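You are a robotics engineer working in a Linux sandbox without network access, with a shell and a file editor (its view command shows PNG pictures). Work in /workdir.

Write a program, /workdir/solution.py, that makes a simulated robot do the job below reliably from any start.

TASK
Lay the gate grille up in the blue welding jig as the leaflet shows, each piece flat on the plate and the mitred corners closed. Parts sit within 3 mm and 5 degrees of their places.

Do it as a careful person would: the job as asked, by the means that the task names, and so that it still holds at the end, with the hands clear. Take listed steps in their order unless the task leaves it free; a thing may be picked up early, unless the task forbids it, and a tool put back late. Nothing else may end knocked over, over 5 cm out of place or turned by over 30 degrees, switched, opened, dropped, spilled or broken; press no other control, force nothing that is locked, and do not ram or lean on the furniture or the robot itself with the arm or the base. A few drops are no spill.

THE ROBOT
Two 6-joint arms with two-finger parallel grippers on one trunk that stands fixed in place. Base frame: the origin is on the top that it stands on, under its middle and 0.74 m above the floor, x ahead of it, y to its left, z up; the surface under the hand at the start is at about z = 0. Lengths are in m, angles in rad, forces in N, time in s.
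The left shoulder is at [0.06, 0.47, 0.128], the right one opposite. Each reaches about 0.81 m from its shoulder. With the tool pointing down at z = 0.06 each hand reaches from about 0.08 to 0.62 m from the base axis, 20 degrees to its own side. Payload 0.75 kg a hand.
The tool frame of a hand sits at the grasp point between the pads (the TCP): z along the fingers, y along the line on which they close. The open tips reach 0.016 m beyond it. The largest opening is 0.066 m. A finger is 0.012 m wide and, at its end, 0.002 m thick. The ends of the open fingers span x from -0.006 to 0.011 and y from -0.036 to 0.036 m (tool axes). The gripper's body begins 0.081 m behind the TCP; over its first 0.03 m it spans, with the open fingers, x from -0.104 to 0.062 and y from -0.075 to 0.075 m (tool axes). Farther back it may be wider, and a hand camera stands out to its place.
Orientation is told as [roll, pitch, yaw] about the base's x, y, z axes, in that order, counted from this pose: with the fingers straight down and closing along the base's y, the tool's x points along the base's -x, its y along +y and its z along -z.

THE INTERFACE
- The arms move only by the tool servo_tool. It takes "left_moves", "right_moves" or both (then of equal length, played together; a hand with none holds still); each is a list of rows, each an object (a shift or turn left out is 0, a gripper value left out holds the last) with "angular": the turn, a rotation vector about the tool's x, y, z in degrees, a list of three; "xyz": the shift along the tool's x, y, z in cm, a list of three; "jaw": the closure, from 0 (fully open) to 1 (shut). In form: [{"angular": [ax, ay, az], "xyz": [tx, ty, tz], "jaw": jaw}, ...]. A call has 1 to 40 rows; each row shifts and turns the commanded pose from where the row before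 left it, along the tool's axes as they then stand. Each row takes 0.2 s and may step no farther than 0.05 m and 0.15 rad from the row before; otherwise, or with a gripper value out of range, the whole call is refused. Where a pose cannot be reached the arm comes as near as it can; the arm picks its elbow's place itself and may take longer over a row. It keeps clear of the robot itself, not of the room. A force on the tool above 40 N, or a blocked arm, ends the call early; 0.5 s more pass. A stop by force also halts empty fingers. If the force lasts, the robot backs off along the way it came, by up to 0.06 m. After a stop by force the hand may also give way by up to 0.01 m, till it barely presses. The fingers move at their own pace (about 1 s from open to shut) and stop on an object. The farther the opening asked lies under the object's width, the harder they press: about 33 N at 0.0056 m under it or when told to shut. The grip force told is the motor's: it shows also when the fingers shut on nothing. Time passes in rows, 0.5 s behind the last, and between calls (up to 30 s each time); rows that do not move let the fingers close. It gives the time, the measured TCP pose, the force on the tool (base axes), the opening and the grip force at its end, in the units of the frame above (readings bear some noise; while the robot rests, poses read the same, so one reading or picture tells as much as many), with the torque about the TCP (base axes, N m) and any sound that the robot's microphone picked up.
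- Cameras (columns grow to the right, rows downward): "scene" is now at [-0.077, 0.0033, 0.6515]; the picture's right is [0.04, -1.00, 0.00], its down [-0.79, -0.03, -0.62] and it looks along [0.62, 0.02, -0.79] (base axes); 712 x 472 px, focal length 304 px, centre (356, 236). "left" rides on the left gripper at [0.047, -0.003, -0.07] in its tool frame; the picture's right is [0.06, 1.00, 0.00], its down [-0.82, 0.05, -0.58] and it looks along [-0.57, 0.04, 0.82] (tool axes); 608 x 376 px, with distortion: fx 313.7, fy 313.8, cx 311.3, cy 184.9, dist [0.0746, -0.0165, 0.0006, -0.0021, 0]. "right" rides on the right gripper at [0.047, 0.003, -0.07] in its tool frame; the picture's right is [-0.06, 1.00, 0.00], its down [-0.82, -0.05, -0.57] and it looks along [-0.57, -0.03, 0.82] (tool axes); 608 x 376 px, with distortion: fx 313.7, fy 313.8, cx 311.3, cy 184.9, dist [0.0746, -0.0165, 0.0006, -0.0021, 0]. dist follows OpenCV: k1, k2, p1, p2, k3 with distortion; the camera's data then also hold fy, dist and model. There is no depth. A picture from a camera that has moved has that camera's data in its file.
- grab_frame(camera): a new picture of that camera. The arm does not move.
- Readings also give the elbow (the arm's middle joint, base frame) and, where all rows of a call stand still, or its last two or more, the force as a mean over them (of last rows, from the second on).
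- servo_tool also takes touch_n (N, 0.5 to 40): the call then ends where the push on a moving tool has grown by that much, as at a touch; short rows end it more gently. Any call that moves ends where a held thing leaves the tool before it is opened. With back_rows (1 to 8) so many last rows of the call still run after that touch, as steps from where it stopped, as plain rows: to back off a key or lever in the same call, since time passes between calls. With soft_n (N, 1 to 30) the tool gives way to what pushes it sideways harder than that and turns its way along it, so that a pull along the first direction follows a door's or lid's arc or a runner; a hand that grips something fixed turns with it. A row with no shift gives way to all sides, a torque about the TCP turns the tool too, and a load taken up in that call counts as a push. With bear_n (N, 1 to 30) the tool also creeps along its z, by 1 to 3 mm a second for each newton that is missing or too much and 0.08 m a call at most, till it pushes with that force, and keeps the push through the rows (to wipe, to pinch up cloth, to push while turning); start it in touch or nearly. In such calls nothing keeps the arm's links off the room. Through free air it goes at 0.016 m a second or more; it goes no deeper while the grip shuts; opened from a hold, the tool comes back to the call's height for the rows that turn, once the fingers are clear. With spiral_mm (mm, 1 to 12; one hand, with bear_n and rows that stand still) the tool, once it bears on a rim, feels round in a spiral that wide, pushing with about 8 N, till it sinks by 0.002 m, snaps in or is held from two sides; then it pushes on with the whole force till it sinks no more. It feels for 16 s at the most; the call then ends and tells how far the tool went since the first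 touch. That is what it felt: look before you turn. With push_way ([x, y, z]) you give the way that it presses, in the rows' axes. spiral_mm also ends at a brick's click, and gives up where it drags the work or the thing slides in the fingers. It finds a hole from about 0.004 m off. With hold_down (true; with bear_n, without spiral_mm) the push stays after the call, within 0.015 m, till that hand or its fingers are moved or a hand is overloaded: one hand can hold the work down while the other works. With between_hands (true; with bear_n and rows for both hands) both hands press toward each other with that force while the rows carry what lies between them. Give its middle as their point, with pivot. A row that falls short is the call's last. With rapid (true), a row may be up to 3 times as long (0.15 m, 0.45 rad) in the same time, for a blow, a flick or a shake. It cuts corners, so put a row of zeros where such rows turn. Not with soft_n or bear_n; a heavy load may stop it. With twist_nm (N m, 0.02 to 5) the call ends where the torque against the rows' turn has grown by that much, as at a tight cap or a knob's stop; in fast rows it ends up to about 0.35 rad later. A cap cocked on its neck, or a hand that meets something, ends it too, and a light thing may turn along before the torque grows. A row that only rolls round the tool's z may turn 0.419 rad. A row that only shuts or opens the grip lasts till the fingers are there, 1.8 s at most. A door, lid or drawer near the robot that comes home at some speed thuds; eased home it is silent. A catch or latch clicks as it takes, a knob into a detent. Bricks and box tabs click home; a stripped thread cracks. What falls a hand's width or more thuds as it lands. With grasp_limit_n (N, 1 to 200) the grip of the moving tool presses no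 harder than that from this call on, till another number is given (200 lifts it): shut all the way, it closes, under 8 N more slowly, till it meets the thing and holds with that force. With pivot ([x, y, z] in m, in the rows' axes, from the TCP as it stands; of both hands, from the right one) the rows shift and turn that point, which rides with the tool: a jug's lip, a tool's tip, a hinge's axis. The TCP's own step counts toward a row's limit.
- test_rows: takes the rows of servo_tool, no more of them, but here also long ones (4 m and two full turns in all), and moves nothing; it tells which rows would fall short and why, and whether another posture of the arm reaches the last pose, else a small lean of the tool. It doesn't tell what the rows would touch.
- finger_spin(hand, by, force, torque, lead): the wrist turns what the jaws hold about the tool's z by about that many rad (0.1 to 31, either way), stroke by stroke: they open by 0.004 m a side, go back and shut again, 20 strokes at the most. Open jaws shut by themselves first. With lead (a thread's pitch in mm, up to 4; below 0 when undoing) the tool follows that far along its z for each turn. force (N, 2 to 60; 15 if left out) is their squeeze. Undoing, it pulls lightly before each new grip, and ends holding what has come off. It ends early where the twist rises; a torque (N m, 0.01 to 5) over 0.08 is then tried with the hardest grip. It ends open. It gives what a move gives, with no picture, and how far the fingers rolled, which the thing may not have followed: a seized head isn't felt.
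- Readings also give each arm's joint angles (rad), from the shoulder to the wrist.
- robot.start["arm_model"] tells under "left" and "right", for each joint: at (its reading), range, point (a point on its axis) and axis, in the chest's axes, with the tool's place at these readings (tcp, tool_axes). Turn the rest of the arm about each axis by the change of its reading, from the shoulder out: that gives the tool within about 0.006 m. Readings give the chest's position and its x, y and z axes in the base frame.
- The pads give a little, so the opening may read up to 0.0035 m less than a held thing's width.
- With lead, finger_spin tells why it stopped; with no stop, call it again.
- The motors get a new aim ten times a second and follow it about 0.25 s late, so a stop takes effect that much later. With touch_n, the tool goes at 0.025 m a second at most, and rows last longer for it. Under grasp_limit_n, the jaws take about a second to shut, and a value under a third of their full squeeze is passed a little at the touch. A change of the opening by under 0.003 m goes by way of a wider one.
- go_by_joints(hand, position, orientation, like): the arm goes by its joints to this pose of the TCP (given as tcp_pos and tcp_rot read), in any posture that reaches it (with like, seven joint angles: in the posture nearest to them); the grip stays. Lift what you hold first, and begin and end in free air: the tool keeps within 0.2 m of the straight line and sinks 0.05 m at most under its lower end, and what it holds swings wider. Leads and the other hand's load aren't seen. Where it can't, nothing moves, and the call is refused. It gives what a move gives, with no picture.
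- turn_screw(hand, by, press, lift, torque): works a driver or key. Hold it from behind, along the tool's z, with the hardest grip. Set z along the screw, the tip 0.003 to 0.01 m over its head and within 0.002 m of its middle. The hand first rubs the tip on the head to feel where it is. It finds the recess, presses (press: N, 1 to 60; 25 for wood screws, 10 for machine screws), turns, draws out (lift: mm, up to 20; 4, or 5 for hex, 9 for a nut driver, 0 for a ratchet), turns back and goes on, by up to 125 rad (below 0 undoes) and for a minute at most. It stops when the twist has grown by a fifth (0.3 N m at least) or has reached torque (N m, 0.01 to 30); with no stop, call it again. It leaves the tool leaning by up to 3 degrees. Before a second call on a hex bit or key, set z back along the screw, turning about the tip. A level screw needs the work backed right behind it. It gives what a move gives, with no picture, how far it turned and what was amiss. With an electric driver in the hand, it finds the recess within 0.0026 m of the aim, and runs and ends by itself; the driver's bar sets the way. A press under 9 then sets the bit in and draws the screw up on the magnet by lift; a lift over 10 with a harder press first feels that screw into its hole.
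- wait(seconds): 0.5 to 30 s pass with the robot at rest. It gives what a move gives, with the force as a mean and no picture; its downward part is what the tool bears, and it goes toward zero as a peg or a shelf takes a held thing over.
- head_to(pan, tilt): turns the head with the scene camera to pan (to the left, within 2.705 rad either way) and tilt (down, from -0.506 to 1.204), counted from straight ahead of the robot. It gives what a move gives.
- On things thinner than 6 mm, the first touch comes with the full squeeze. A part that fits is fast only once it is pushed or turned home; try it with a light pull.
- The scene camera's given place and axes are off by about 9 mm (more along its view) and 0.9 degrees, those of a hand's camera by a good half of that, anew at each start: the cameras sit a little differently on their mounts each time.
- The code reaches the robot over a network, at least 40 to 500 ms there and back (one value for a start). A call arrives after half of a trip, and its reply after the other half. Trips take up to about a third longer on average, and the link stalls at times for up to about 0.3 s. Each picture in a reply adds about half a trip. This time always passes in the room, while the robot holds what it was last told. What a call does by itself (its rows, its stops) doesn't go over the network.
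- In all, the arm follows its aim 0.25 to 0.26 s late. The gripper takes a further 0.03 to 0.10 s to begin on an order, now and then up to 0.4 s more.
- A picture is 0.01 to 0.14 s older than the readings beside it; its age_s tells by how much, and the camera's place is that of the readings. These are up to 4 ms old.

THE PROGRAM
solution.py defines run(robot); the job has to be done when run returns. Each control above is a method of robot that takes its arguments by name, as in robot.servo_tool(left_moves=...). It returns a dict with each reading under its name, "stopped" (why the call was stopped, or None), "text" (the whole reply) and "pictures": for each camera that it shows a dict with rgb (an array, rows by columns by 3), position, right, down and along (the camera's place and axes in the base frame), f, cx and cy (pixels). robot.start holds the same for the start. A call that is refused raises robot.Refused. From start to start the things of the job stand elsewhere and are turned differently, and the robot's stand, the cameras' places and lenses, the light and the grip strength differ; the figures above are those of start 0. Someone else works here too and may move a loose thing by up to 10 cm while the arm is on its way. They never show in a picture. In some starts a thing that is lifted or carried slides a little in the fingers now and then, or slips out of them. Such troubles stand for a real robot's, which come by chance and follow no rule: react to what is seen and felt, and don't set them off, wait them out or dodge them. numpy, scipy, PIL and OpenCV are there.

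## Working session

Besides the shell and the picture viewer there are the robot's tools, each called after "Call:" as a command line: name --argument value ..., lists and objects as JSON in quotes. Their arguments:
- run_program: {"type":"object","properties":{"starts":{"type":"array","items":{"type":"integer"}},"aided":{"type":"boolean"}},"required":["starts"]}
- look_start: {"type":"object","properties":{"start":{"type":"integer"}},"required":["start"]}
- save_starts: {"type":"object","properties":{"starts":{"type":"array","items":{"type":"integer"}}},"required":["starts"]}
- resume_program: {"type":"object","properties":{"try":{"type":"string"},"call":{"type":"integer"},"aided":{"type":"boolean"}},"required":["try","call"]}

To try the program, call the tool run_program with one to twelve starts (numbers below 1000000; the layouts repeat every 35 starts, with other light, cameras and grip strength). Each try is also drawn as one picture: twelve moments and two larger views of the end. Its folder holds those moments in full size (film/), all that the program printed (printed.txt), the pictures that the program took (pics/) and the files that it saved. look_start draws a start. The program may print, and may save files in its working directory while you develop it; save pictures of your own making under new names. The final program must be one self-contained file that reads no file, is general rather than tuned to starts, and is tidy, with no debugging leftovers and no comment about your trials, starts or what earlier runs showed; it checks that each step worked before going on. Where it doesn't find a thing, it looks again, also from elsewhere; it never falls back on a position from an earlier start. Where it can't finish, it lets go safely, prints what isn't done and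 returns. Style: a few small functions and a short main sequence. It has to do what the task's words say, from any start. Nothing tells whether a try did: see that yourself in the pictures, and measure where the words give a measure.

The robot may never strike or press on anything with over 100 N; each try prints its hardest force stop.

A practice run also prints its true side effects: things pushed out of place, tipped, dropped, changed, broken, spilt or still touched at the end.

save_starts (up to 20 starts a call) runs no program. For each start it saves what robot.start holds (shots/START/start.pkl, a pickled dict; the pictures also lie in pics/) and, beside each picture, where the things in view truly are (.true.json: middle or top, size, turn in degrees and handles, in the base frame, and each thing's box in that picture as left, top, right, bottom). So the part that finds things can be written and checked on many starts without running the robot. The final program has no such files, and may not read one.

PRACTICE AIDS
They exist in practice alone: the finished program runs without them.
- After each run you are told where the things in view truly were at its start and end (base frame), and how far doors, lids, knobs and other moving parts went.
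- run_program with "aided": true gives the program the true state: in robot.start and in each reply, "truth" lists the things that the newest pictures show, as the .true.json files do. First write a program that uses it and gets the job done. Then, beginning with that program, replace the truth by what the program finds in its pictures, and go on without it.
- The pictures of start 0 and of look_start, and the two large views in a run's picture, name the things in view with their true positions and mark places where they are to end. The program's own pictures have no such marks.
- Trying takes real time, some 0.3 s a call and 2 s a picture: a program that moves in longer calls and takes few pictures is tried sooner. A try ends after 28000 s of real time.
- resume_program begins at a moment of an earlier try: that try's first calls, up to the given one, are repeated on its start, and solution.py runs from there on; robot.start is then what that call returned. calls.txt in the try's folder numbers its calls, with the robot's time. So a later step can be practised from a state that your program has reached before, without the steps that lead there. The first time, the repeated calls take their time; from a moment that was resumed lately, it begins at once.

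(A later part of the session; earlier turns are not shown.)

Call:
run_program --starts '[0,4,12,18]' --aided true

```text
start 0: the program ran to its end; ended at 195 s after 167 calls; force stops 0; side effects: none; picture: runs/005_start0/film.png
truly, at the start (base frame, m): blue welding jig middle [0.335, 0.01, 0.012], turned -90.0 degrees; grille ring middle [0.198, -0.385, 0.01], turned 157.0 degrees; grille ring middle [0.265, -0.24, 0.025], turned -74.0 degrees; grille ring middle [0.378, -0.183, 0.025], turned -70.0 degrees; grille ring middle [0.492, -0.382, 0.01], turned -131.0 degrees; grille diamond middle [0.28, -0.461, 0.01], turned -8.0 degrees; grille diamond middle [0.355, -0.407, 0.025], turned 136.0 degrees; grille bar middle [0.163, -0.253, 0.008], turned 104.0 degrees; grille bar middle [0.401, -0.305, 0.023], turned 75.0 degrees; long mitred tube middle [0.163, 0.216, 0.01], turned 101.0 degrees; long mitred tube middle [0.302, 0.365, 0.025], turned 96.0 degrees; short mitred tube middle [0.495, 0.341, 0.01], turned 142.0 degrees; short mitred tube middle [0.37, 0.333, 0.025], turned -88.0 degrees; tube board middle [0.327, 0.305, 0.008], turned -89.0 degrees; ring board middle [0.335, -0.285, 0.008], turned -90.0 degrees; leaflet middle [0.55, 0.01, 0.133], turned -90.0 degrees
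truly, at the end (base frame, m): blue welding jig middle [0.335, 0.01, 0.012], turned -90.0 degrees; grille ring middle [0.198, -0.385, 0.01], turned 157.0 degrees; grille ring middle [0.265, -0.24, 0.025], turned -74.0 degrees; grille ring middle [0.378, -0.183, 0.025], turned -70.0 degrees; grille ring middle [0.492, -0.382, 0.01], turned -131.0 degrees; grille diamond middle [0.28, -0.461, 0.01], turned -8.0 degrees; grille diamond middle [0.355, -0.407, 0.025], turned 136.0 degrees; grille bar middle [0.163, -0.253, 0.008], turned 104.0 degrees; grille bar middle [0.401, -0.305, 0.023], turned 75.0 degrees; long mitred tube middle [0.163, 0.216, 0.01], turned 101.0 degrees; long mitred tube middle [0.302, 0.365, 0.025], turned 96.0 degrees; short mitred tube middle [0.495, 0.341, 0.01], turned 142.0 degrees; short mitred tube middle [0.37, 0.333, 0.025], turned -88.0 degrees; tube board middle [0.327, 0.305, 0.008], turned -89.0 degrees; ring board middle [0.335, -0.285, 0.008], turned -90.0 degrees
 [ 0.2966  0.1399 -0.3724] [-2.8, 4.0, -1.3]
left [0.3342 0.0453 0.1271] [ 1.7202 -0.1782 -7.2748] [ 1.3954  0.0925 -0.0385] [2.8, -4.0, -1.0]
left [0.3048 0.0415 0.1217] [1.1838 1.6457 1.0187] [ 0.3291 -0.3083  0.2462] [-1.2, 3.8, -1.0]
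left [0.311  0.0786 0.1656] [ 0.615  -0.2147 -6.3688] [1.2171 0.0558 0.0137] [2.9, -3.5, 0.6]
left [0.2911 0.0126 0.1688] [-0.517   0.481   0.6885] [0.296  0.0031 0.0187] [-2.7, 4.3, -1.9]
small [3.9 0.1 8.2]
0 1 [-1.4 -0.4 -3.1] [ 1.5 -0.3  5.1] [-0.9, 1.7, 0.0]
0 1 [-0.1  0.5 -0.6] [0.4 0.2 4.5] [-1.3, 2.3, 0.1]
0 1 [ 0.6  0.  -0.7] [0.  0.2 3.8] [-2.1, 3.3, 0.0]
0 1 [ 0.6  0.4 -0.2] [-0.4  0.6  3.6] [-2.0, 2.8, -0.2]
0 -1 [ 0.1  0.1 -1.6] [0.7 0.7 2. ] [-2.5, 3.1, -1.0]
0 -1 [ 0.1 -0.1  0. ] [1.8 0.6 2. ] [-0.5, 1.5, -0.6]
0 -1 [ 0.   0.  -0.1] [2.8 0.6 1.9] [-0.5, -0.1, 0.3]
0 -1 [-0.1 -0.2 -0.1] [3.7 0.4 1.8] [0.7, -0.6, 0.9]
0 -1 [-1.1 -0.5 -0.6] [ 3.6 -0.1  1.2] [2.1, -1.9, 0.2]
0 -1 [-1.2  0.7 -1.8] [ 3.4  0.6 -0.6] [1.8, -2.5, -0.7]
0 2 [-0.1  0.1 -0.1] [ 1.3  0.7 -0.7] [0.4, -1.4, 0.6]
0 2 [0. 0. 0.] [-0.7  0.7 -0.7] [-2.1, 3.1, -0.8]
1 1 [0.5 0.2 0. ] [-0.2 -0.1 -0.7] [-0.9, 0.2, 0.0]
1 1 [ 0.9  0.1 -0.2] [ 0.7 -1.  -0.9] [0.6, -1.4, 1.2]
1 1 [ 0.1  0.2 -0.1] [ 0.8 -1.8 -1. ] [1.3, -2.3, 0.9]
1 1 [-0.1  1.3 -1.8] [ 0.7 -1.5 -2.8] [2.2, -2.2, 1.2]
1 -1 [0.1 0.1 0. ] [ 0.8 -0.4 -2.8] [0.7, 0.8, -0.1]
1 -1 [-0.1  0.1  0.4] [ 0.7  0.7 -2.4] [-1.7, 2.9, -2.0]
1 -1 [ 0.2 -0.1  0.1] [ 0.9  1.6 -2.3] [-0.4, 2.0, -1.8]
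1 -1 [ 0.1 -0.2  0.2] [ 1.   2.4 -2.1] [-1.3, 3.4, -0.6]
1 -1 [ 0.4 -1.5  2.6] [1.4 1.9 0.5] [-2.4, 4.1, -1.0]
1 -1 [ 0.3 -1.1  0.9] [1.7 1.8 1.4] [-2.1, 4.2, -0.4]
1 2 [ 0.  -0.1  0. ] [ 1.7 -0.3  1.4] [-1.3, 1.8, -0.8]
1 2 [-0.4  0.7 -1.4] [ 1.3 -1.6  0. ] [2.0, -2.6, 0.1]
2 1 [-0.1  0.5 -0.9] [ 1.2 -1.1 -1.9] [0.8, -0.7, -1.2]
2 1 [-0.1  0.1 -0.1] [ 1.1 -1.  -3. ] [1.3, -2.9, 0.5]
2 1 [-0.2  0.4  0. ] [ 0.9 -0.6 -4. ] [0.0, 0.1, -1.2]
2 1 [-0.2  0.6  0.3] [ 0.7  0.  -4.7] [0.3, -0.1, -1.3]
2 -1 [ 0.1 -0.1  0.1] [ 0.8 -0.1 -3.6] [0.1, 0.9, -0.2]
2 -1 [0.  0.  0.1] [ 0.8 -0.1 -2.5] [-0.7, 0.1, -0.5]
2 -1 [ 0.2 -0.3  0.1] [ 1.  -0.4 -1.4] [1.1, -2.4, 0.9]
2 -1 [ 0.  -0.3 -0.1] [ 1.  -0.7 -0.5] [1.1, -1.8, 0.5]
2 -1 [ 0.2 -0.2 -0.4] [ 1.2 -0.9  0.1] [0.8, -2.3, -0.1]
2 -1 [ 0.4 -0.5 -0.3] [ 1.6 -1.4  0.8] [0.8, -2.1, 1.4]
2 2 [-0.1  0.1 -0.1] [ 1.5 -1.3 -1.3] [-0.4, 0.4, -0.3]
2 2 [-0.2  0.4  0. ] [ 1.3 -0.9 -3.3] [0.3, -0.9, -0.3]
0 0.0659
0.2 0.0529
0.42 0.0381
0.7 0.02
0.85 0.01
1 0.0
128.23548078536987

start 4: the program ran to its end; ended at 159 s after 167 calls; force stops 0; side effects: none; picture: runs/005_start4/film.png
truly, at the start (base frame, m): blue welding jig middle [0.335, 0.01, 0.012], turned -90.0 degrees; grille ring middle [0.175, -0.137, 0.01], turned -28.0 degrees; grille ring middle [0.266, -0.262, 0.025], turned -86.0 degrees; grille ring middle [0.382, -0.18, 0.025], turned -5.0 degrees; grille ring middle [0.175, -0.221, 0.01], turned 11.0 degrees; grille diamond middle [0.155, -0.059, 0.01], turned -164.0 degrees; grille diamond middle [0.163, -0.345, 0.01], turned 163.0 degrees; grille bar middle [0.343, -0.445, 0.008], turned -172.0 degrees; grille bar middle [0.481, -0.311, 0.008], turned 126.0 degrees; long mitred tube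 middle [0.172, 0.246, 0.01], turned -79.0 degrees; long mitred tube middle [0.255, 0.407, 0.025], turned -98.0 degrees; short mitred tube middle [0.358, 0.308, 0.025], turned -91.0 degrees; short mitred tube middle [0.461, 0.323, 0.022], turned 11.0 degrees; tube board middle [0.331, 0.308, 0.008], turned -91.0 degrees; leaflet middle [0.55, 0.01, 0.133], turned -90.0 degrees; ring board middle [0.335, -0.285, 0.008], turned -90.0 degrees
truly, at the end (base frame, m): blue welding jig middle [0.335, 0.01, 0.012], turned -90.0 degrees; grille ring middle [0.175, -0.137, 0.01], turned -28.0 degrees; grille ring middle [0.266, -0.262, 0.025], turned -86.0 degrees; grille ring middle [0.382, -0.18, 0.025], turned -5.0 degrees; grille ring middle [0.175, -0.221, 0.01], turned 11.0 degrees; grille diamond middle [0.155, -0.059, 0.01], turned -164.0 degrees; grille diamond middle [0.163, -0.345, 0.01], turned 163.0 degrees; grille bar middle [0.343, -0.445, 0.008], turned -172.0 degrees; grille bar middle [0.481, -0.311, 0.008], turned 126.0 degrees; long mitred tube middle [0.172, 0.246, 0.01], turned -79.0 degrees; long mitred tube middle [0.255, 0.407, 0.025], turned -98.0 degrees; short mitred tube middle [0.358, 0.308, 0.025], turned -91.0 degrees; short mitred tube middle [0.461, 0.323, 0.022], turned 11.0 degrees; tube board middle [0.331, 0.308, 0.008], turned -91.0 degrees; ring board middle [0.335, -0.285, 0.008], turned -90.0 degrees
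55  1.1979] [-0.0955 -0.032  -0.045 ] [-2.8, 4.1, -1.9]
left [0.3342 0.0453 0.1271] [ 2.0202 -0.8782 -7.6748] [ 1.2738  0.0514 -0.1501] [3.4, -3.9, 0.1]
left [0.3048 0.0415 0.1217] [0.9838 1.3457 0.1187] [ 0.3858 -0.1939  0.1338] [-1.4, 3.9, -0.8]
left [0.311  0.0786 0.1656] [ 0.415  -1.4147 -6.3688] [ 1.0142  0.2524 -0.4091] [2.3, -4.3, 0.8]
left [0.2911 0.0126 0.1688] [0.283  0.581  1.4885] [ 0.1812 -0.5691  0.1127] [-1.2, 4.4, -2.2]
small [ 2.9 -0.7  5.3]
0 1 [-0.1  0.1 -1.2] [ 1.8 -0.6  4.1] [-1.6, 1.1, -0.7]
0 1 [-0.2  0.2 -0.4] [ 0.6 -0.4  3.7] [-1.9, 2.6, -0.5]
0 1 [ 0.2  0.  -0.7] [-0.2 -0.4  3. ] [-1.8, 2.7, -0.1]
0 1 [ 0.   0.4 -0.4] [-1.2  0.   2.6] [-2.5, 2.4, 0.0]
0 -1 [ 0.  -0.1  0. ] [-0.2 -0.1  2.6] [-1.7, 3.0, 0.4]
0 -1 [ 0.1  0.  -0.1] [ 0.9 -0.1  2.5] [-1.1, 1.0, -0.1]
0 -1 [-0.3 -0.1 -0.2] [ 1.6 -0.2  2.3] [-0.2, -0.7, 0.2]
0 -1 [-0.2  0.2 -0.4] [2.4 0.  1.9] [1.0, -2.4, 1.4]
0 -1 [ 0.1  0.4 -0.3] [3.5 0.4 1.6] [0.6, -2.0, 1.4]
0 -1 [-1.7 -0.2 -1.2] [2.8 0.2 0.4] [-0.5, -0.3, 0.9]
0 2 [-0.1  0.   0. ] [0.7 0.2 0.4] [-1.0, 1.4, -0.5]
0 2 [ 0.1 -0.1  0. ] [-1.2  0.1  0.4] [-1.3, 2.2, -0.5]
1 1 [0.1 0.1 0. ] [-1.1 -0.8  0.4] [1.0, 0.2, -0.5]
1 1 [ 0.6  0.2 -0.2] [-0.5 -1.6  0.2] [1.1, -2.1, 1.1]
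1 1 [ 0.5  0.4 -0.1] [ 0.  -2.2  0.1] [1.8, -1.4, 1.1]
1 1 [ 0.5  1.3 -1.7] [ 0.5 -1.9 -1.6] [1.3, -2.8, 0.5]
1 -1 [-0.1  0.3 -0.4] [ 0.4 -0.6 -2. ] [0.9, -2.1, 0.6]
1 -1 [0. 0. 0.] [ 0.4  0.4 -2. ] [-0.5, 1.5, -0.2]
1 -1 [0.1 0.  0.1] [ 0.5  1.4 -1.9] [-0.9, 2.7, -0.5]
1 -1 [ 0.1 -0.4  0.9] [ 0.6  2.  -1. ] [-2.5, 2.6, -1.0]
1 -1 [ 0.2 -1.1  1.3] [0.8 1.9 0.3] [-2.5, 2.6, -0.8]
1 -1 [ 0.8 -0.7  1. ] [1.6 2.2 1.3] [-2.5, 3.8, -1.2]
1 2 [ 0.  -0.1  0. ] [1.6 0.1 1.3] [-0.4, 2.0, 0.1]
1 2 [-0.6  0.5 -0.6] [ 1.  -1.4  0.7] [1.7, -2.0, 0.7]
2 1 [-0.3  0.8 -1.4] [ 0.7 -0.6 -1.7] [1.2, -2.8, 0.3]
2 1 [0. 0. 0.] [ 0.7 -0.6 -2.7] [1.2, -0.4, 0.4]
2 1 [0.  0.1 0. ] [ 0.7 -0.5 -3.7] [1.1, -0.8, 0.2]
2 1 [-0.4  0.4  0.1] [ 0.3 -0.1 -4.6] [-0.4, 0.8, -1.2]
2 -1 [0.  0.  0.1] [ 0.3 -0.1 -3.5] [0.0, 0.2, -0.5]
2 -1 [0.  0.  0.1] [ 0.3 -0.1 -2.4] [0.3, -1.1, 0.1]
2 -1 [0.1 0.  0. ] [ 0.4 -0.1 -1.4] [-0.7, -1.4, 0.3]
2 -1 [ 0.2 -0.3  0. ] [ 0.6 -0.4 -0.4] [0.6, -0.9, -0.3]
2 -1 [ 0.  -0.1 -0.1] [ 0.6 -0.5  0.5] [-0.7, -0.4, 0.5]
2 -1 [ 0.4 -0.6 -0.2] [ 1.  -1.1  1.3] [1.1, -2.4, 1.0]
2 2 [ 0.   0.1 -0.2] [ 1.  -1.  -0.9] [0.8, -2.6, 0.7]
2 2 [-0.1  0.1  0. ] [ 0.9 -0.9 -2.9] [0.8, -1.8, -0.7]
0 0.066
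0.2 0.053
0.42 0.038
0.7 0.02
0.85 0.01
1 0.0
114.4151062965393

start 12: the program ran to its end; ended at 178 s after 167 calls; force stops 0; side effects: none; picture: runs/005_start12/film.png
truly, at the start (base frame, m): blue welding jig middle [0.335, 0.01, 0.012], turned -90.0 degrees; grille ring middle [0.196, -0.182, 0.01], turned 169.0 degrees; grille ring middle [0.478, -0.433, 0.01], turned 86.0 degrees; grille ring middle [0.359, -0.172, 0.025], turned 13.0 degrees; grille ring middle [0.287, -0.209, 0.025], turned -90.0 degrees; grille diamond middle [0.327, -0.444, 0.01], turned 85.0 degrees; grille diamond middle [0.408, -0.342, 0.025], turned 23.0 degrees; grille bar middle [0.318, -0.281, 0.023], turned 25.0 degrees; grille bar middle [0.228, -0.459, 0.016], turned 84.0 degrees; long mitred tube middle [0.254, 0.305, 0.025], turned -90.0 degrees; long mitred tube middle [0.308, 0.305, 0.025], turned -90.0 degrees; short mitred tube middle [0.16, 0.27, 0.01], turned 54.0 degrees; short mitred tube middle [0.39, 0.387, 0.025], turned -62.0 degrees; tube board middle [0.335, 0.305, 0.008], turned -90.0 degrees; leaflet middle [0.55, 0.01, 0.133], turned -90.0 degrees; ring board middle [0.335, -0.285, 0.008], turned -90.0 degrees
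truly, at the end (base frame, m): blue welding jig middle [0.335, 0.01, 0.012], turned -90.0 degrees; grille ring middle [0.196, -0.182, 0.01], turned 169.0 degrees; grille ring middle [0.478, -0.433, 0.01], turned 86.0 degrees; grille ring middle [0.359, -0.172, 0.025], turned 13.0 degrees; grille ring middle [0.287, -0.209, 0.025], turned -90.0 degrees; grille diamond middle [0.327, -0.444, 0.01], turned 85.0 degrees; grille diamond middle [0.408, -0.342, 0.025], turned 23.0 degrees; grille bar middle [0.318, -0.281, 0.023], turned 25.0 degrees; grille bar middle [0.228, -0.459, 0.016], turned 84.0 degrees; long mitred tube middle [0.254, 0.305, 0.025], turned -90.0 degrees; long mitred tube middle [0.308, 0.305, 0.025], turned -90.0 degrees; short mitred tube middle [0.16, 0.27, 0.01], turned 54.0 degrees; short mitred tube middle [0.39, 0.387, 0.025], turned -62.0 degrees; tube board middle [0.335, 0.305, 0.008], turned -90.0 degrees; ring board middle [0.335, -0.285, 0.008], turned -90.0 degrees
 3.6, -2.3]
left [0.3342 0.0453 0.1271] [-0.1798  0.1218 -9.4748] [ 1.3961  0.2545 -0.0431] [1.4, -3.1, 0.7]
left [0.3048 0.0415 0.1217] [0.1838 1.3457 0.7187] [-0.0153 -0.3095  0.018 ] [-0.7, 3.6, -0.3]
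left [0.311  0.0786 0.1656] [-0.085  -1.1147 -6.5688] [ 1.2172  0.0527 -0.2728] [1.4, -2.2, -0.5]
left [0.2911 0.0126 0.1688] [-1.417  -0.119   0.3885] [ 0.2376 -0.3406 -0.1059] [-0.7, 4.0, -1.1]
small [ 0.  -4.3  3.3]
0 1 [-0.1  0.1 -0.5] [-1.1 -4.2  2.8] [0.4, 0.2, 0.0]
0 1 [ 1.4  0.9 -0.3] [-0.7 -3.3  2.5] [-0.8, 1.7, 0.6]
0 1 [ 0.6  1.1 -0.6] [-1.1 -2.2  1.9] [-1.0, 3.3, -0.5]
0 1 [ 1.   0.7 -0.2] [-1.1 -1.5  1.7] [-0.6, 1.0, 0.1]
0 -1 [ 0.   0.  -0.4] [-0.1 -1.5  1.3] [-0.3, 0.6, 0.0]
0 -1 [-0.4  0.2 -1. ] [ 0.5 -1.3  0.3] [0.7, -0.6, 0.7]
0 -1 [-0.7  1.3 -1.9] [ 0.8  0.  -1.6] [1.4, -2.2, 1.4]
0 -1 [-0.5  0.3 -0.7] [ 1.3  0.3 -2.3] [2.1, -2.7, 0.8]
0 -1 [0.  0.1 0. ] [ 2.3  0.4 -2.3] [0.8, -2.3, 0.1]
0 -1 [-0.8  0.4 -1.5] [ 2.5  0.8 -3.8] [2.3, -2.8, 0.1]
0 2 [-0.4  0.2 -0.4] [ 0.1  1.  -4.2] [-0.8, 0.4, -0.1]
0 2 [ 0.7 -0.6  1.7] [-1.2  0.4 -2.5] [-2.2, 2.2, -1.4]
1 1 [ 0.2 -0.1  0.2] [-1.  -0.7 -2.3] [-0.3, -0.9, 0.9]
1 1 [ 1.   0.2 -0.2] [ 0.  -1.5 -2.5] [1.6, -2.0, 0.5]
1 1 [-0.4  0.5 -0.8] [-0.4 -2.  -3.3] [0.9, -2.0, -0.4]
1 1 [ 0.1  2.3 -2.5] [-0.3 -0.7 -5.8] [1.7, -3.5, 0.4]
1 -1 [0.1 0.1 0.1] [-0.2  0.4 -5.7] [0.0, -0.2, -1.0]
1 -1 [ 0.1 -0.3  0.6] [-0.1  1.1 -5.1] [-0.1, 2.2, -0.6]
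1 -1 [ 0.  -0.1  0.2] [-0.1  2.  -4.9] [-1.1, 1.5, -1.0]
1 -1 [ 1.3 -1.8  3.8] [ 1.2  1.2 -1.1] [-0.7, 3.5, -1.2]
1 -1 [ 0.2 -0.3  0.9] [ 1.4  1.9 -0.2] [-1.4, 2.1, -0.5]
1 -1 [ 0.2 -0.7  1.2] [1.6 2.2 1. ] [-2.2, 3.7, -1.0]
1 2 [-0.1  0.1 -0.3] [1.5 0.3 0.7] [0.3, -1.8, 0.1]
1 2 [-0.5  0.6 -2.1] [ 1.  -1.1 -1.4] [0.9, -2.2, 0.9]
2 1 [-0.3  1.1 -1.5] [ 0.7  0.  -3.9] [0.3, -1.4, -1.1]
2 1 [0. 0. 0.] [ 0.7  0.  -4.9] [1.3, -2.1, 0.3]
2 1 [-0.5  0.4  0.3] [ 0.2  0.4 -5.6] [-0.3, -0.3, -0.6]
2 1 [-0.3  0.7  0.1] [-0.1  1.1 -6.5] [-0.7, -0.1, -0.6]
2 -1 [ 0.1 -0.1  0.2] [ 0.   1.  -5.3] [-0.6, -0.1, -1.0]
2 -1 [ 0.1 -0.3  0.2] [ 0.1  0.7 -4.1] [0.2, 0.0, 0.3]
2 -1 [ 0.3 -0.7  0.1] [ 0.4  0.  -3. ] [0.6, -1.3, 0.6]
2 -1 [ 0.2 -0.4  0. ] [ 0.6 -0.4 -2. ] [0.6, -2.0, 1.3]
2 -1 [ 0.2 -0.1 -0.8] [ 0.8 -0.5 -1.8] [1.1, -3.2, 0.1]
2 -1 [-0.3  0.6 -1.1] [ 0.5  0.1 -1.9] [1.5, -1.5, -0.1]
2 2 [-0.1  0.2  0. ] [ 0.4  0.3 -3.9] [0.0, -0.2, -0.3]
2 2 [-0.5  0.7  0.2] [-0.1  1.  -5.7] [0.0, 0.5, -0.6]
0 0.0659
0.2 0.053
0.42 0.0378
0.7 0.0199
0.85 0.0101
1 0.0
119.74195504188538

start 18: the program ran to its end; ended at 199 s after 167 calls; force stops 0; side effects: none; picture: runs/005_start18/film.png
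truly, at the start (base frame, m): blue welding jig middle [0.335, 0.01, 0.012], turned -90.0 degrees; grille ring middle [0.269, -0.296, 0.025], turned 34.0 degrees; grille ring middle [0.482, -0.423, 0.01], turned -175.0 degrees; grille ring middle [0.188, -0.099, 0.01], turned 179.0 degrees; grille ring middle [0.358, -0.343, 0.025], turned 72.0 degrees; grille diamond middle [0.272, -0.174, 0.025], turned -31.0 degrees; grille diamond middle [0.164, -0.294, 0.01], turned 171.0 degrees; grille bar middle [0.272, -0.446, 0.008], turned -7.0 degrees; grille bar middle [0.517, -0.317, 0.008], turned -118.0 degrees; long mitred tube middle [0.168, 0.202, 0.01], turned 75.0 degrees; long mitred tube middle [0.332, 0.291, 0.025], turned -85.0 degrees; short mitred tube middle [0.382, 0.3, 0.025], turned -91.0 degrees; short mitred tube middle [0.492, 0.34, 0.01], turned 55.0 degrees; tube board middle [0.335, 0.305, 0.008], turned -90.0 degrees; leaflet middle [0.55, 0.01, 0.133], turned -90.0 degrees; ring board middle [0.335, -0.285, 0.008], turned -90.0 degrees
truly, at the end (base frame, m): blue welding jig middle [0.335, 0.01, 0.012], turned -90.0 degrees; grille ring middle [0.269, -0.296, 0.025], turned 34.0 degrees; grille ring middle [0.482, -0.423, 0.01], turned -175.0 degrees; grille ring middle [0.188, -0.099, 0.01], turned 179.0 degrees; grille ring middle [0.358, -0.343, 0.025], turned 72.0 degrees; grille diamond middle [0.272, -0.174, 0.025], turned -31.0 degrees; grille diamond middle [0.164, -0.294, 0.01], turned 171.0 degrees; grille bar middle [0.272, -0.446, 0.008], turned -7.0 degrees; grille bar middle [0.517, -0.317, 0.008], turned -118.0 degrees; long mitred tube middle [0.168, 0.202, 0.01], turned 75.0 degrees; long mitred tube middle [0.332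, 0.291, 0.025], turned -85.0 degrees; short mitred tube middle [0.382, 0.3, 0.025], turned -91.0 degrees; short mitred tube middle [0.492, 0.34, 0.01], turned 55.0 degrees; tube board middle [0.335, 0.305, 0.008], turned -90.0 degrees; ring board middle [0.335, -0.285, 0.008], turned -90.0 degrees
.38    0.0455  0.8979] [ 0.4088 -0.3176 -0.0603] [-0.9, 1.0, 0.1]
left [0.3342 0.0453 0.1271] [ 2.8202 -0.4782 -7.5748] [ 1.2322 -0.1509 -0.1441] [3.1, -3.9, 0.5]
left [0.3048 0.0415 0.1217] [1.2838 2.3457 1.5187] [ 0.3302 -0.5947  0.2404] [-1.4, 3.9, -0.2]
left [0.311  0.0786 0.1656] [ 1.115  -0.4147 -6.7688] [ 0.9342  0.0106 -0.2272] [2.2, -2.9, 0.6]
left [0.2911 0.0126 0.1688] [0.283  0.281  0.3885] [ 0.1817 -0.3401 -0.0023] [-1.7, 3.5, -2.2]
small [3.4 0.7 6.5]
0 1 [-0.6 -0.2 -0.6] [1.8 0.5 5.9] [1.0, -0.4, 1.2]
0 1 [-0.2  0.3 -2.4] [0.6 0.8 3.5] [-0.7, 1.5, -0.8]
0 1 [ 0.2 -0.1 -0.7] [-0.2  0.7  2.8] [-1.3, 2.8, 0.1]
0 1 [ 1.1  0.6 -1.2] [-0.1  1.3  1.6] [-1.1, 3.1, -0.2]
0 -1 [ 0.3 -0.3  0.3] [1.2 1.  1.9] [-1.8, 2.3, -0.9]
0 -1 [ 0.  -0.1  0. ] [2.2 0.9 1.9] [-1.6, 2.8, -1.0]
0 -1 [0.1 0.  0. ] [3.3 0.9 1.9] [0.1, 0.4, 0.9]
0 -1 [-0.6 -0.1 -0.1] [3.7 0.8 1.8] [-0.6, -0.7, -0.1]
0 -1 [-0.4 -0.1 -0.1] [4.3 0.7 1.7] [1.0, -0.7, 0.9]
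0 -1 [-0.7 -0.4 -0.3] [4.6 0.3 1.4] [1.3, -0.5, 0.1]
0 2 [-0.3 -0.2 -0.1] [2.3 0.1 1.3] [-0.9, 1.9, 0.1]
0 2 [ 0.  -0.1 -0.1] [0.3 0.  1.2] [-1.7, 1.2, 0.4]
1 1 [0.6 0.4 0. ] [ 0.9 -0.6  1.2] [0.3, -0.6, 1.0]
1 1 [ 0.   0.1 -0.2] [ 0.9 -1.5  1. ] [1.8, -0.7, 1.6]
1 1 [-0.2  1.9 -2.5] [ 0.7 -0.6 -1.5] [0.5, -1.6, 1.2]
1 1 [ 0.   1.  -0.8] [ 0.7 -0.6 -2.3] [0.9, -3.5, 0.0]
1 -1 [-0.1  0.4  0. ] [ 0.6  0.8 -2.3] [-0.2, 1.3, 0.1]
1 -1 [ 0.3 -0.6  1.3] [ 0.9  1.2 -1. ] [-2.3, 1.1, -0.6]
1 -1 [ 0.5 -0.7  1.2] [1.4 1.5 0.2] [-1.9, 2.4, -0.1]
1 -1 [ 0.  -0.1  0.1] [1.4 2.4 0.3] [-2.2, 3.1, -0.4]
1 -1 [ 0.6 -1.   1.2] [2.  2.4 1.5] [-1.6, 3.4, 0.9]
1 -1 [ 0.4 -0.8 -0.7] [2.4 2.6 0.8] [-2.4, 4.1, 0.1]
1 2 [ 0.  -0.1  0. ] [2.4 0.5 0.8] [-0.7, 1.7, -0.3]
1 2 [-0.4  0.7 -0.9] [ 2.  -0.8 -0.1] [1.7, -1.6, 0.4]
2 1 [-0.1  0.1 -0.1] [ 1.9 -0.7 -1.2] [1.2, -1.6, 0.9]
2 1 [0.  0.1 0. ] [ 1.9 -0.6 -2.2] [2.0, -1.9, 0.0]
2 1 [-0.1  0.2 -0.1] [ 1.8 -0.4 -3.3] [0.8, -1.5, -0.2]
2 1 [-0.2  0.3  0. ] [ 1.6 -0.1 -4.3] [0.8, -1.6, -1.4]
2 -1 [-0.1  0.   0. ] [ 1.5 -0.1 -3.3] [0.4, -0.9, -1.2]
2 -1 [0.  0.1 0.1] [ 1.5  0.  -2.2] [0.7, -1.8, 0.2]
2 -1 [0. 0. 0.] [ 1.5  0.  -1.2] [-0.2, 0.5, -0.3]
2 -1 [ 0.1 -0.1  0. ] [ 1.6 -0.1 -0.2] [-0.3, -0.1, -0.1]
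2 -1 [ 0.1 -0.6  0.1] [ 1.7 -0.7  0.9] [0.7, -2.3, 0.7]
2 -1 [ 0.2 -0.2 -0.4] [ 1.9 -0.9  1.5] [1.0, -2.0, 0.0]
2 2 [ 0.   0.2 -0.6] [ 1.9 -0.7 -1.1] [1.8, -2.4, 0.0]
2 2 [-0.1  0.1 -0.1] [ 1.8 -0.6 -3.2] [1.7, -2.0, 0.0]
0 0.0659
0.2 0.0531
0.42 0.0381
0.7 0.0198
0.85 0.0099
1 0.0
130.45349669456482
```

```bash
cd /workdir; cat > dev/util.py <<'E'
import pickle,cv2,numpy as np
def tile(ims,n,name='view/a.png',s=1):
    ims=list(ims)
    while len(ims)%n: ims.append(np.zeros_like(ims[0]))
    im=np.vstack([np.hstack(ims[i:i+n]) for i in range(0,len(ims),n)])
    if s!=1: im=cv2.resize(im,None,fx=s,fy=s,interpolation=cv2.INTER_CUBIC if s>1 else cv2.INTER_AREA)
    cv2.imwrite('/workdir/'+name,im[:,:,::-1] if im.ndim==3 else im)
def load(d): return pickle.load(open(f'/workdir/runs/{d}/log.pkl','rb'))
E
cd dev; python3 -c "
from util import *
L=load('005_start4');P=[l for l in L if l[0]=='pic']
f=[l[3]['rgb'] for l in P if l[2]=='fing']
j=[l[3]['rgb'] for l in P if l[2]=='jig']
L=load('005_start12');P=[l for l in L if l[0]=='pic']
j2=[l[3]['rgb'] for l in P if l[2]=='jig']
tile([f[0],f[2],f[3],f[5],j[0],j[2],j[6],j[8],j2[7],j2[16],j2[20],j2[22]],3)
"
```

```text
(no output)
```

View /workdir/view/a.png

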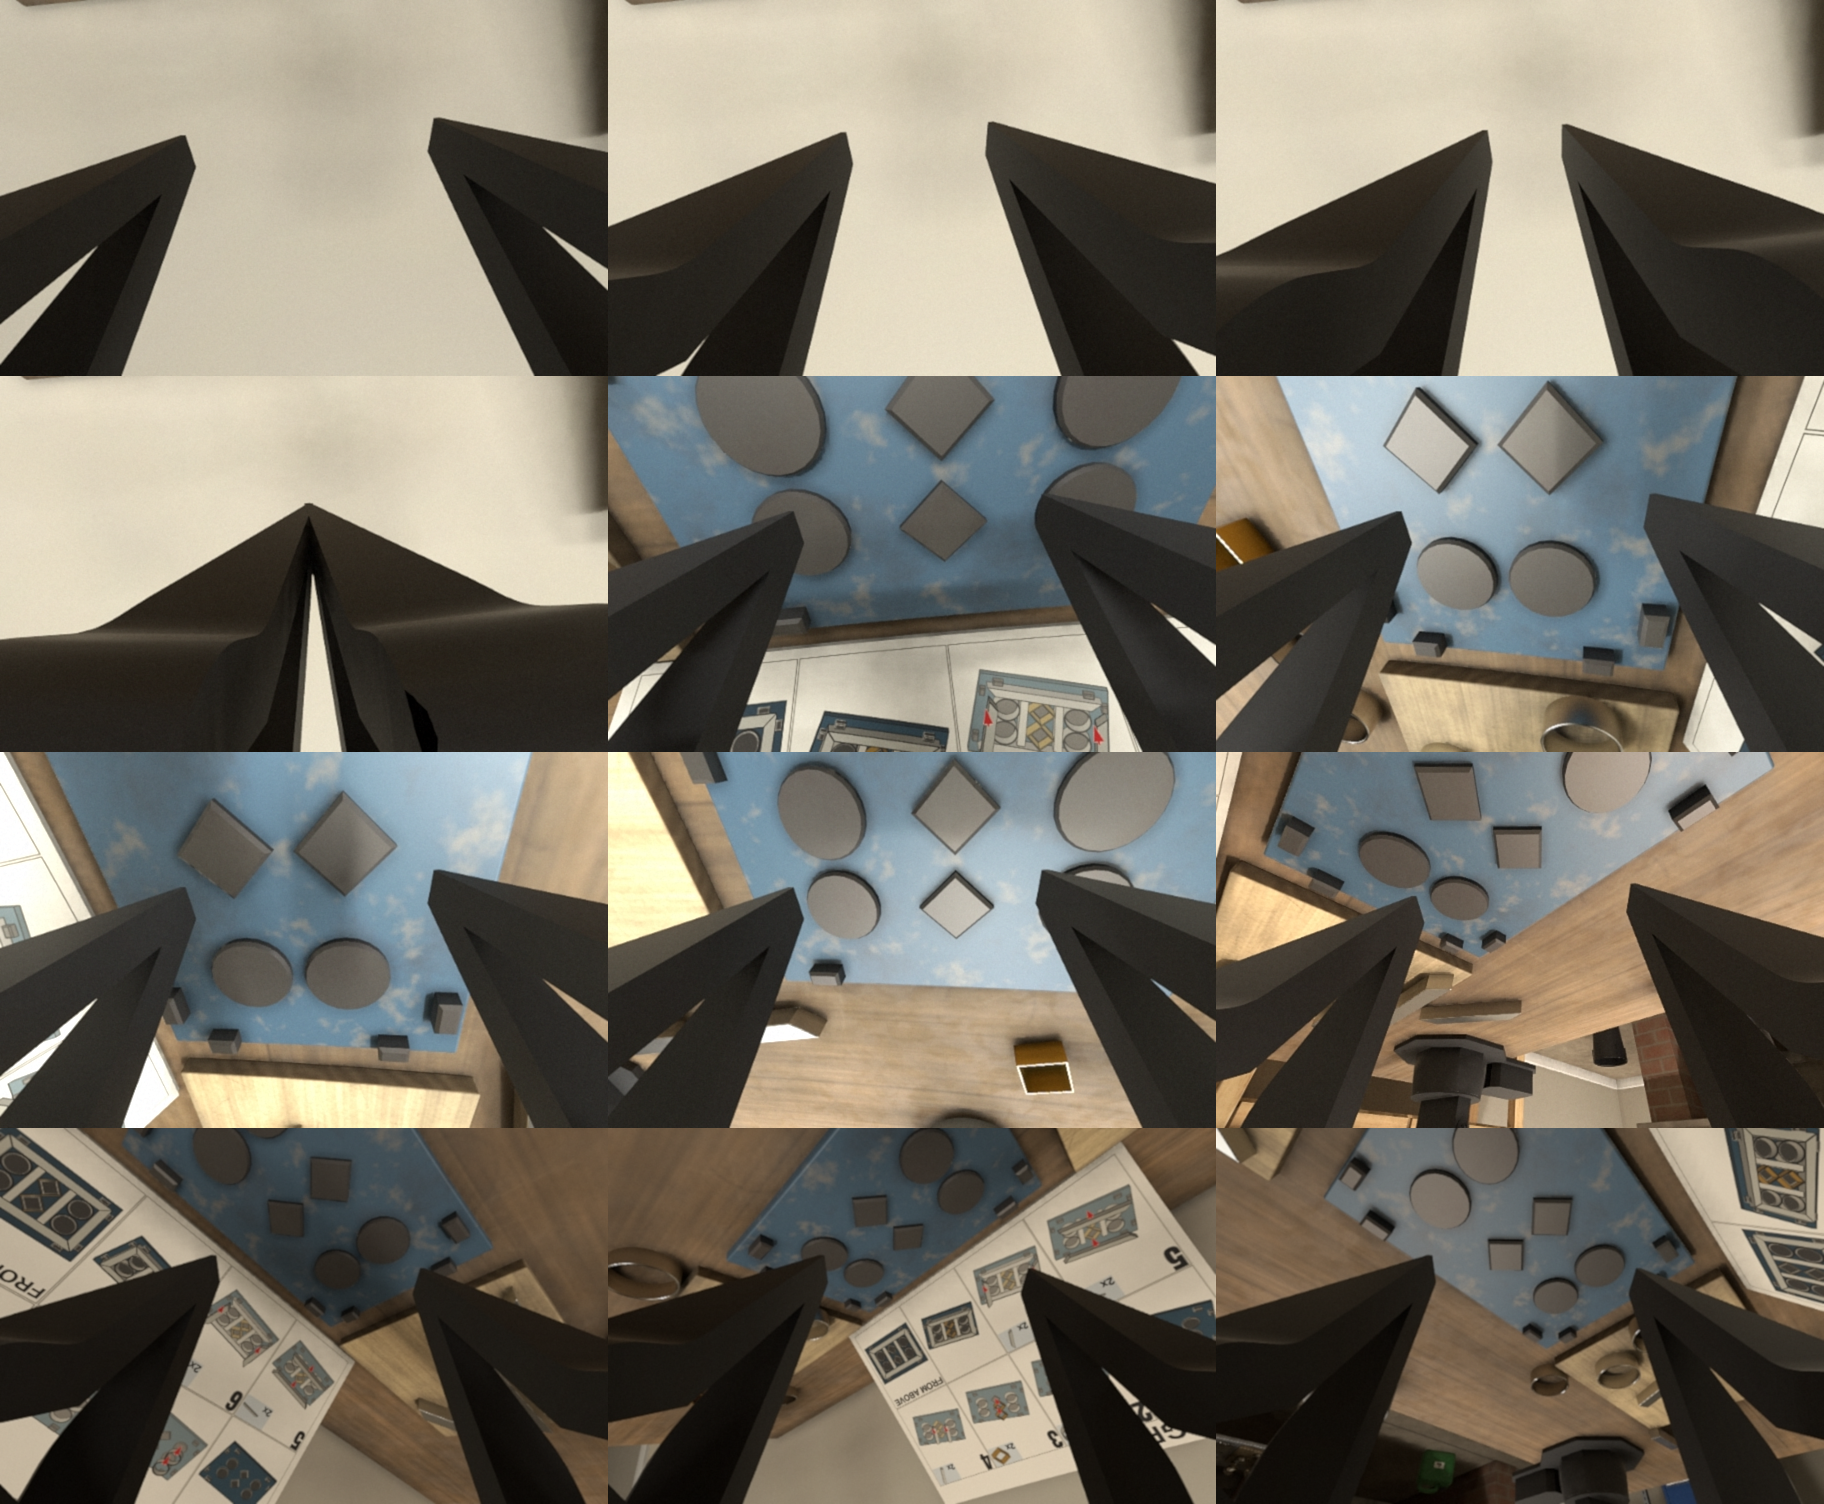

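```bash
cd /workdir/dev; python3 -c "
from util import *
L=load('005_start4');P=[l for l in L if l[0]=='pic']
j=[l[3]['rgb'] for l in P if l[2]=='jig']
tile([j[2][0:130,150:330],j[2][170:300,290:470],j[8][0:130,150:330],j[6][190:320,150:330]],2,s=4)
"
```

```text
(no output)
```

View /workdir/view/a.png

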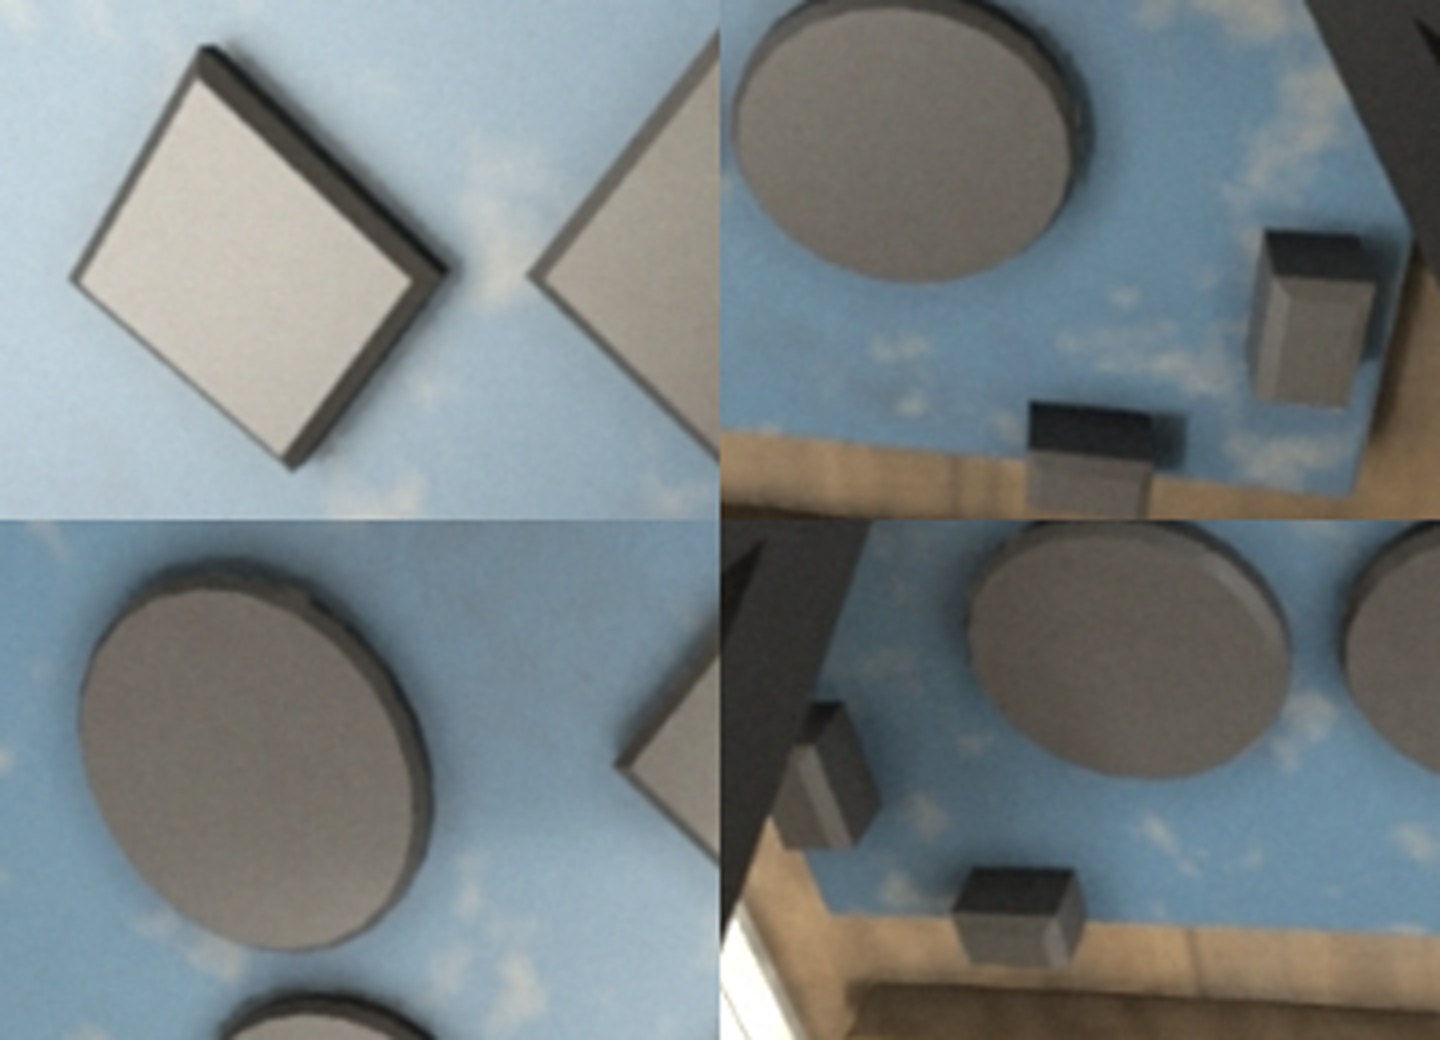

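```bash
cd /workdir/dev; cat > fing0.py <<'E'
from util import *
from base0 import *
from scipy.optimize import least_squares
def undist(p):
    K=np.array([[p['f'],0,p['cx']],[0,p['fy'],p['cy']],[0,0,1]])
    return cv2.undistort(p['rgb'],K,np.array(p['dist'])),K
data=[];ims=[]
for d in['005_start0','005_start4','005_start12','005_start18']:
    for l in load(d):
        if l[0]=='pic' and l[2]=='fing':
            im,K=undist(l[3]);ims.append(im)
tile([ims[i] for i in(0,3,6,9,24,27,30,33,36,39,42,45)],4,s=.7)
E
python3 fing0.py
```

```text
(no output)
```

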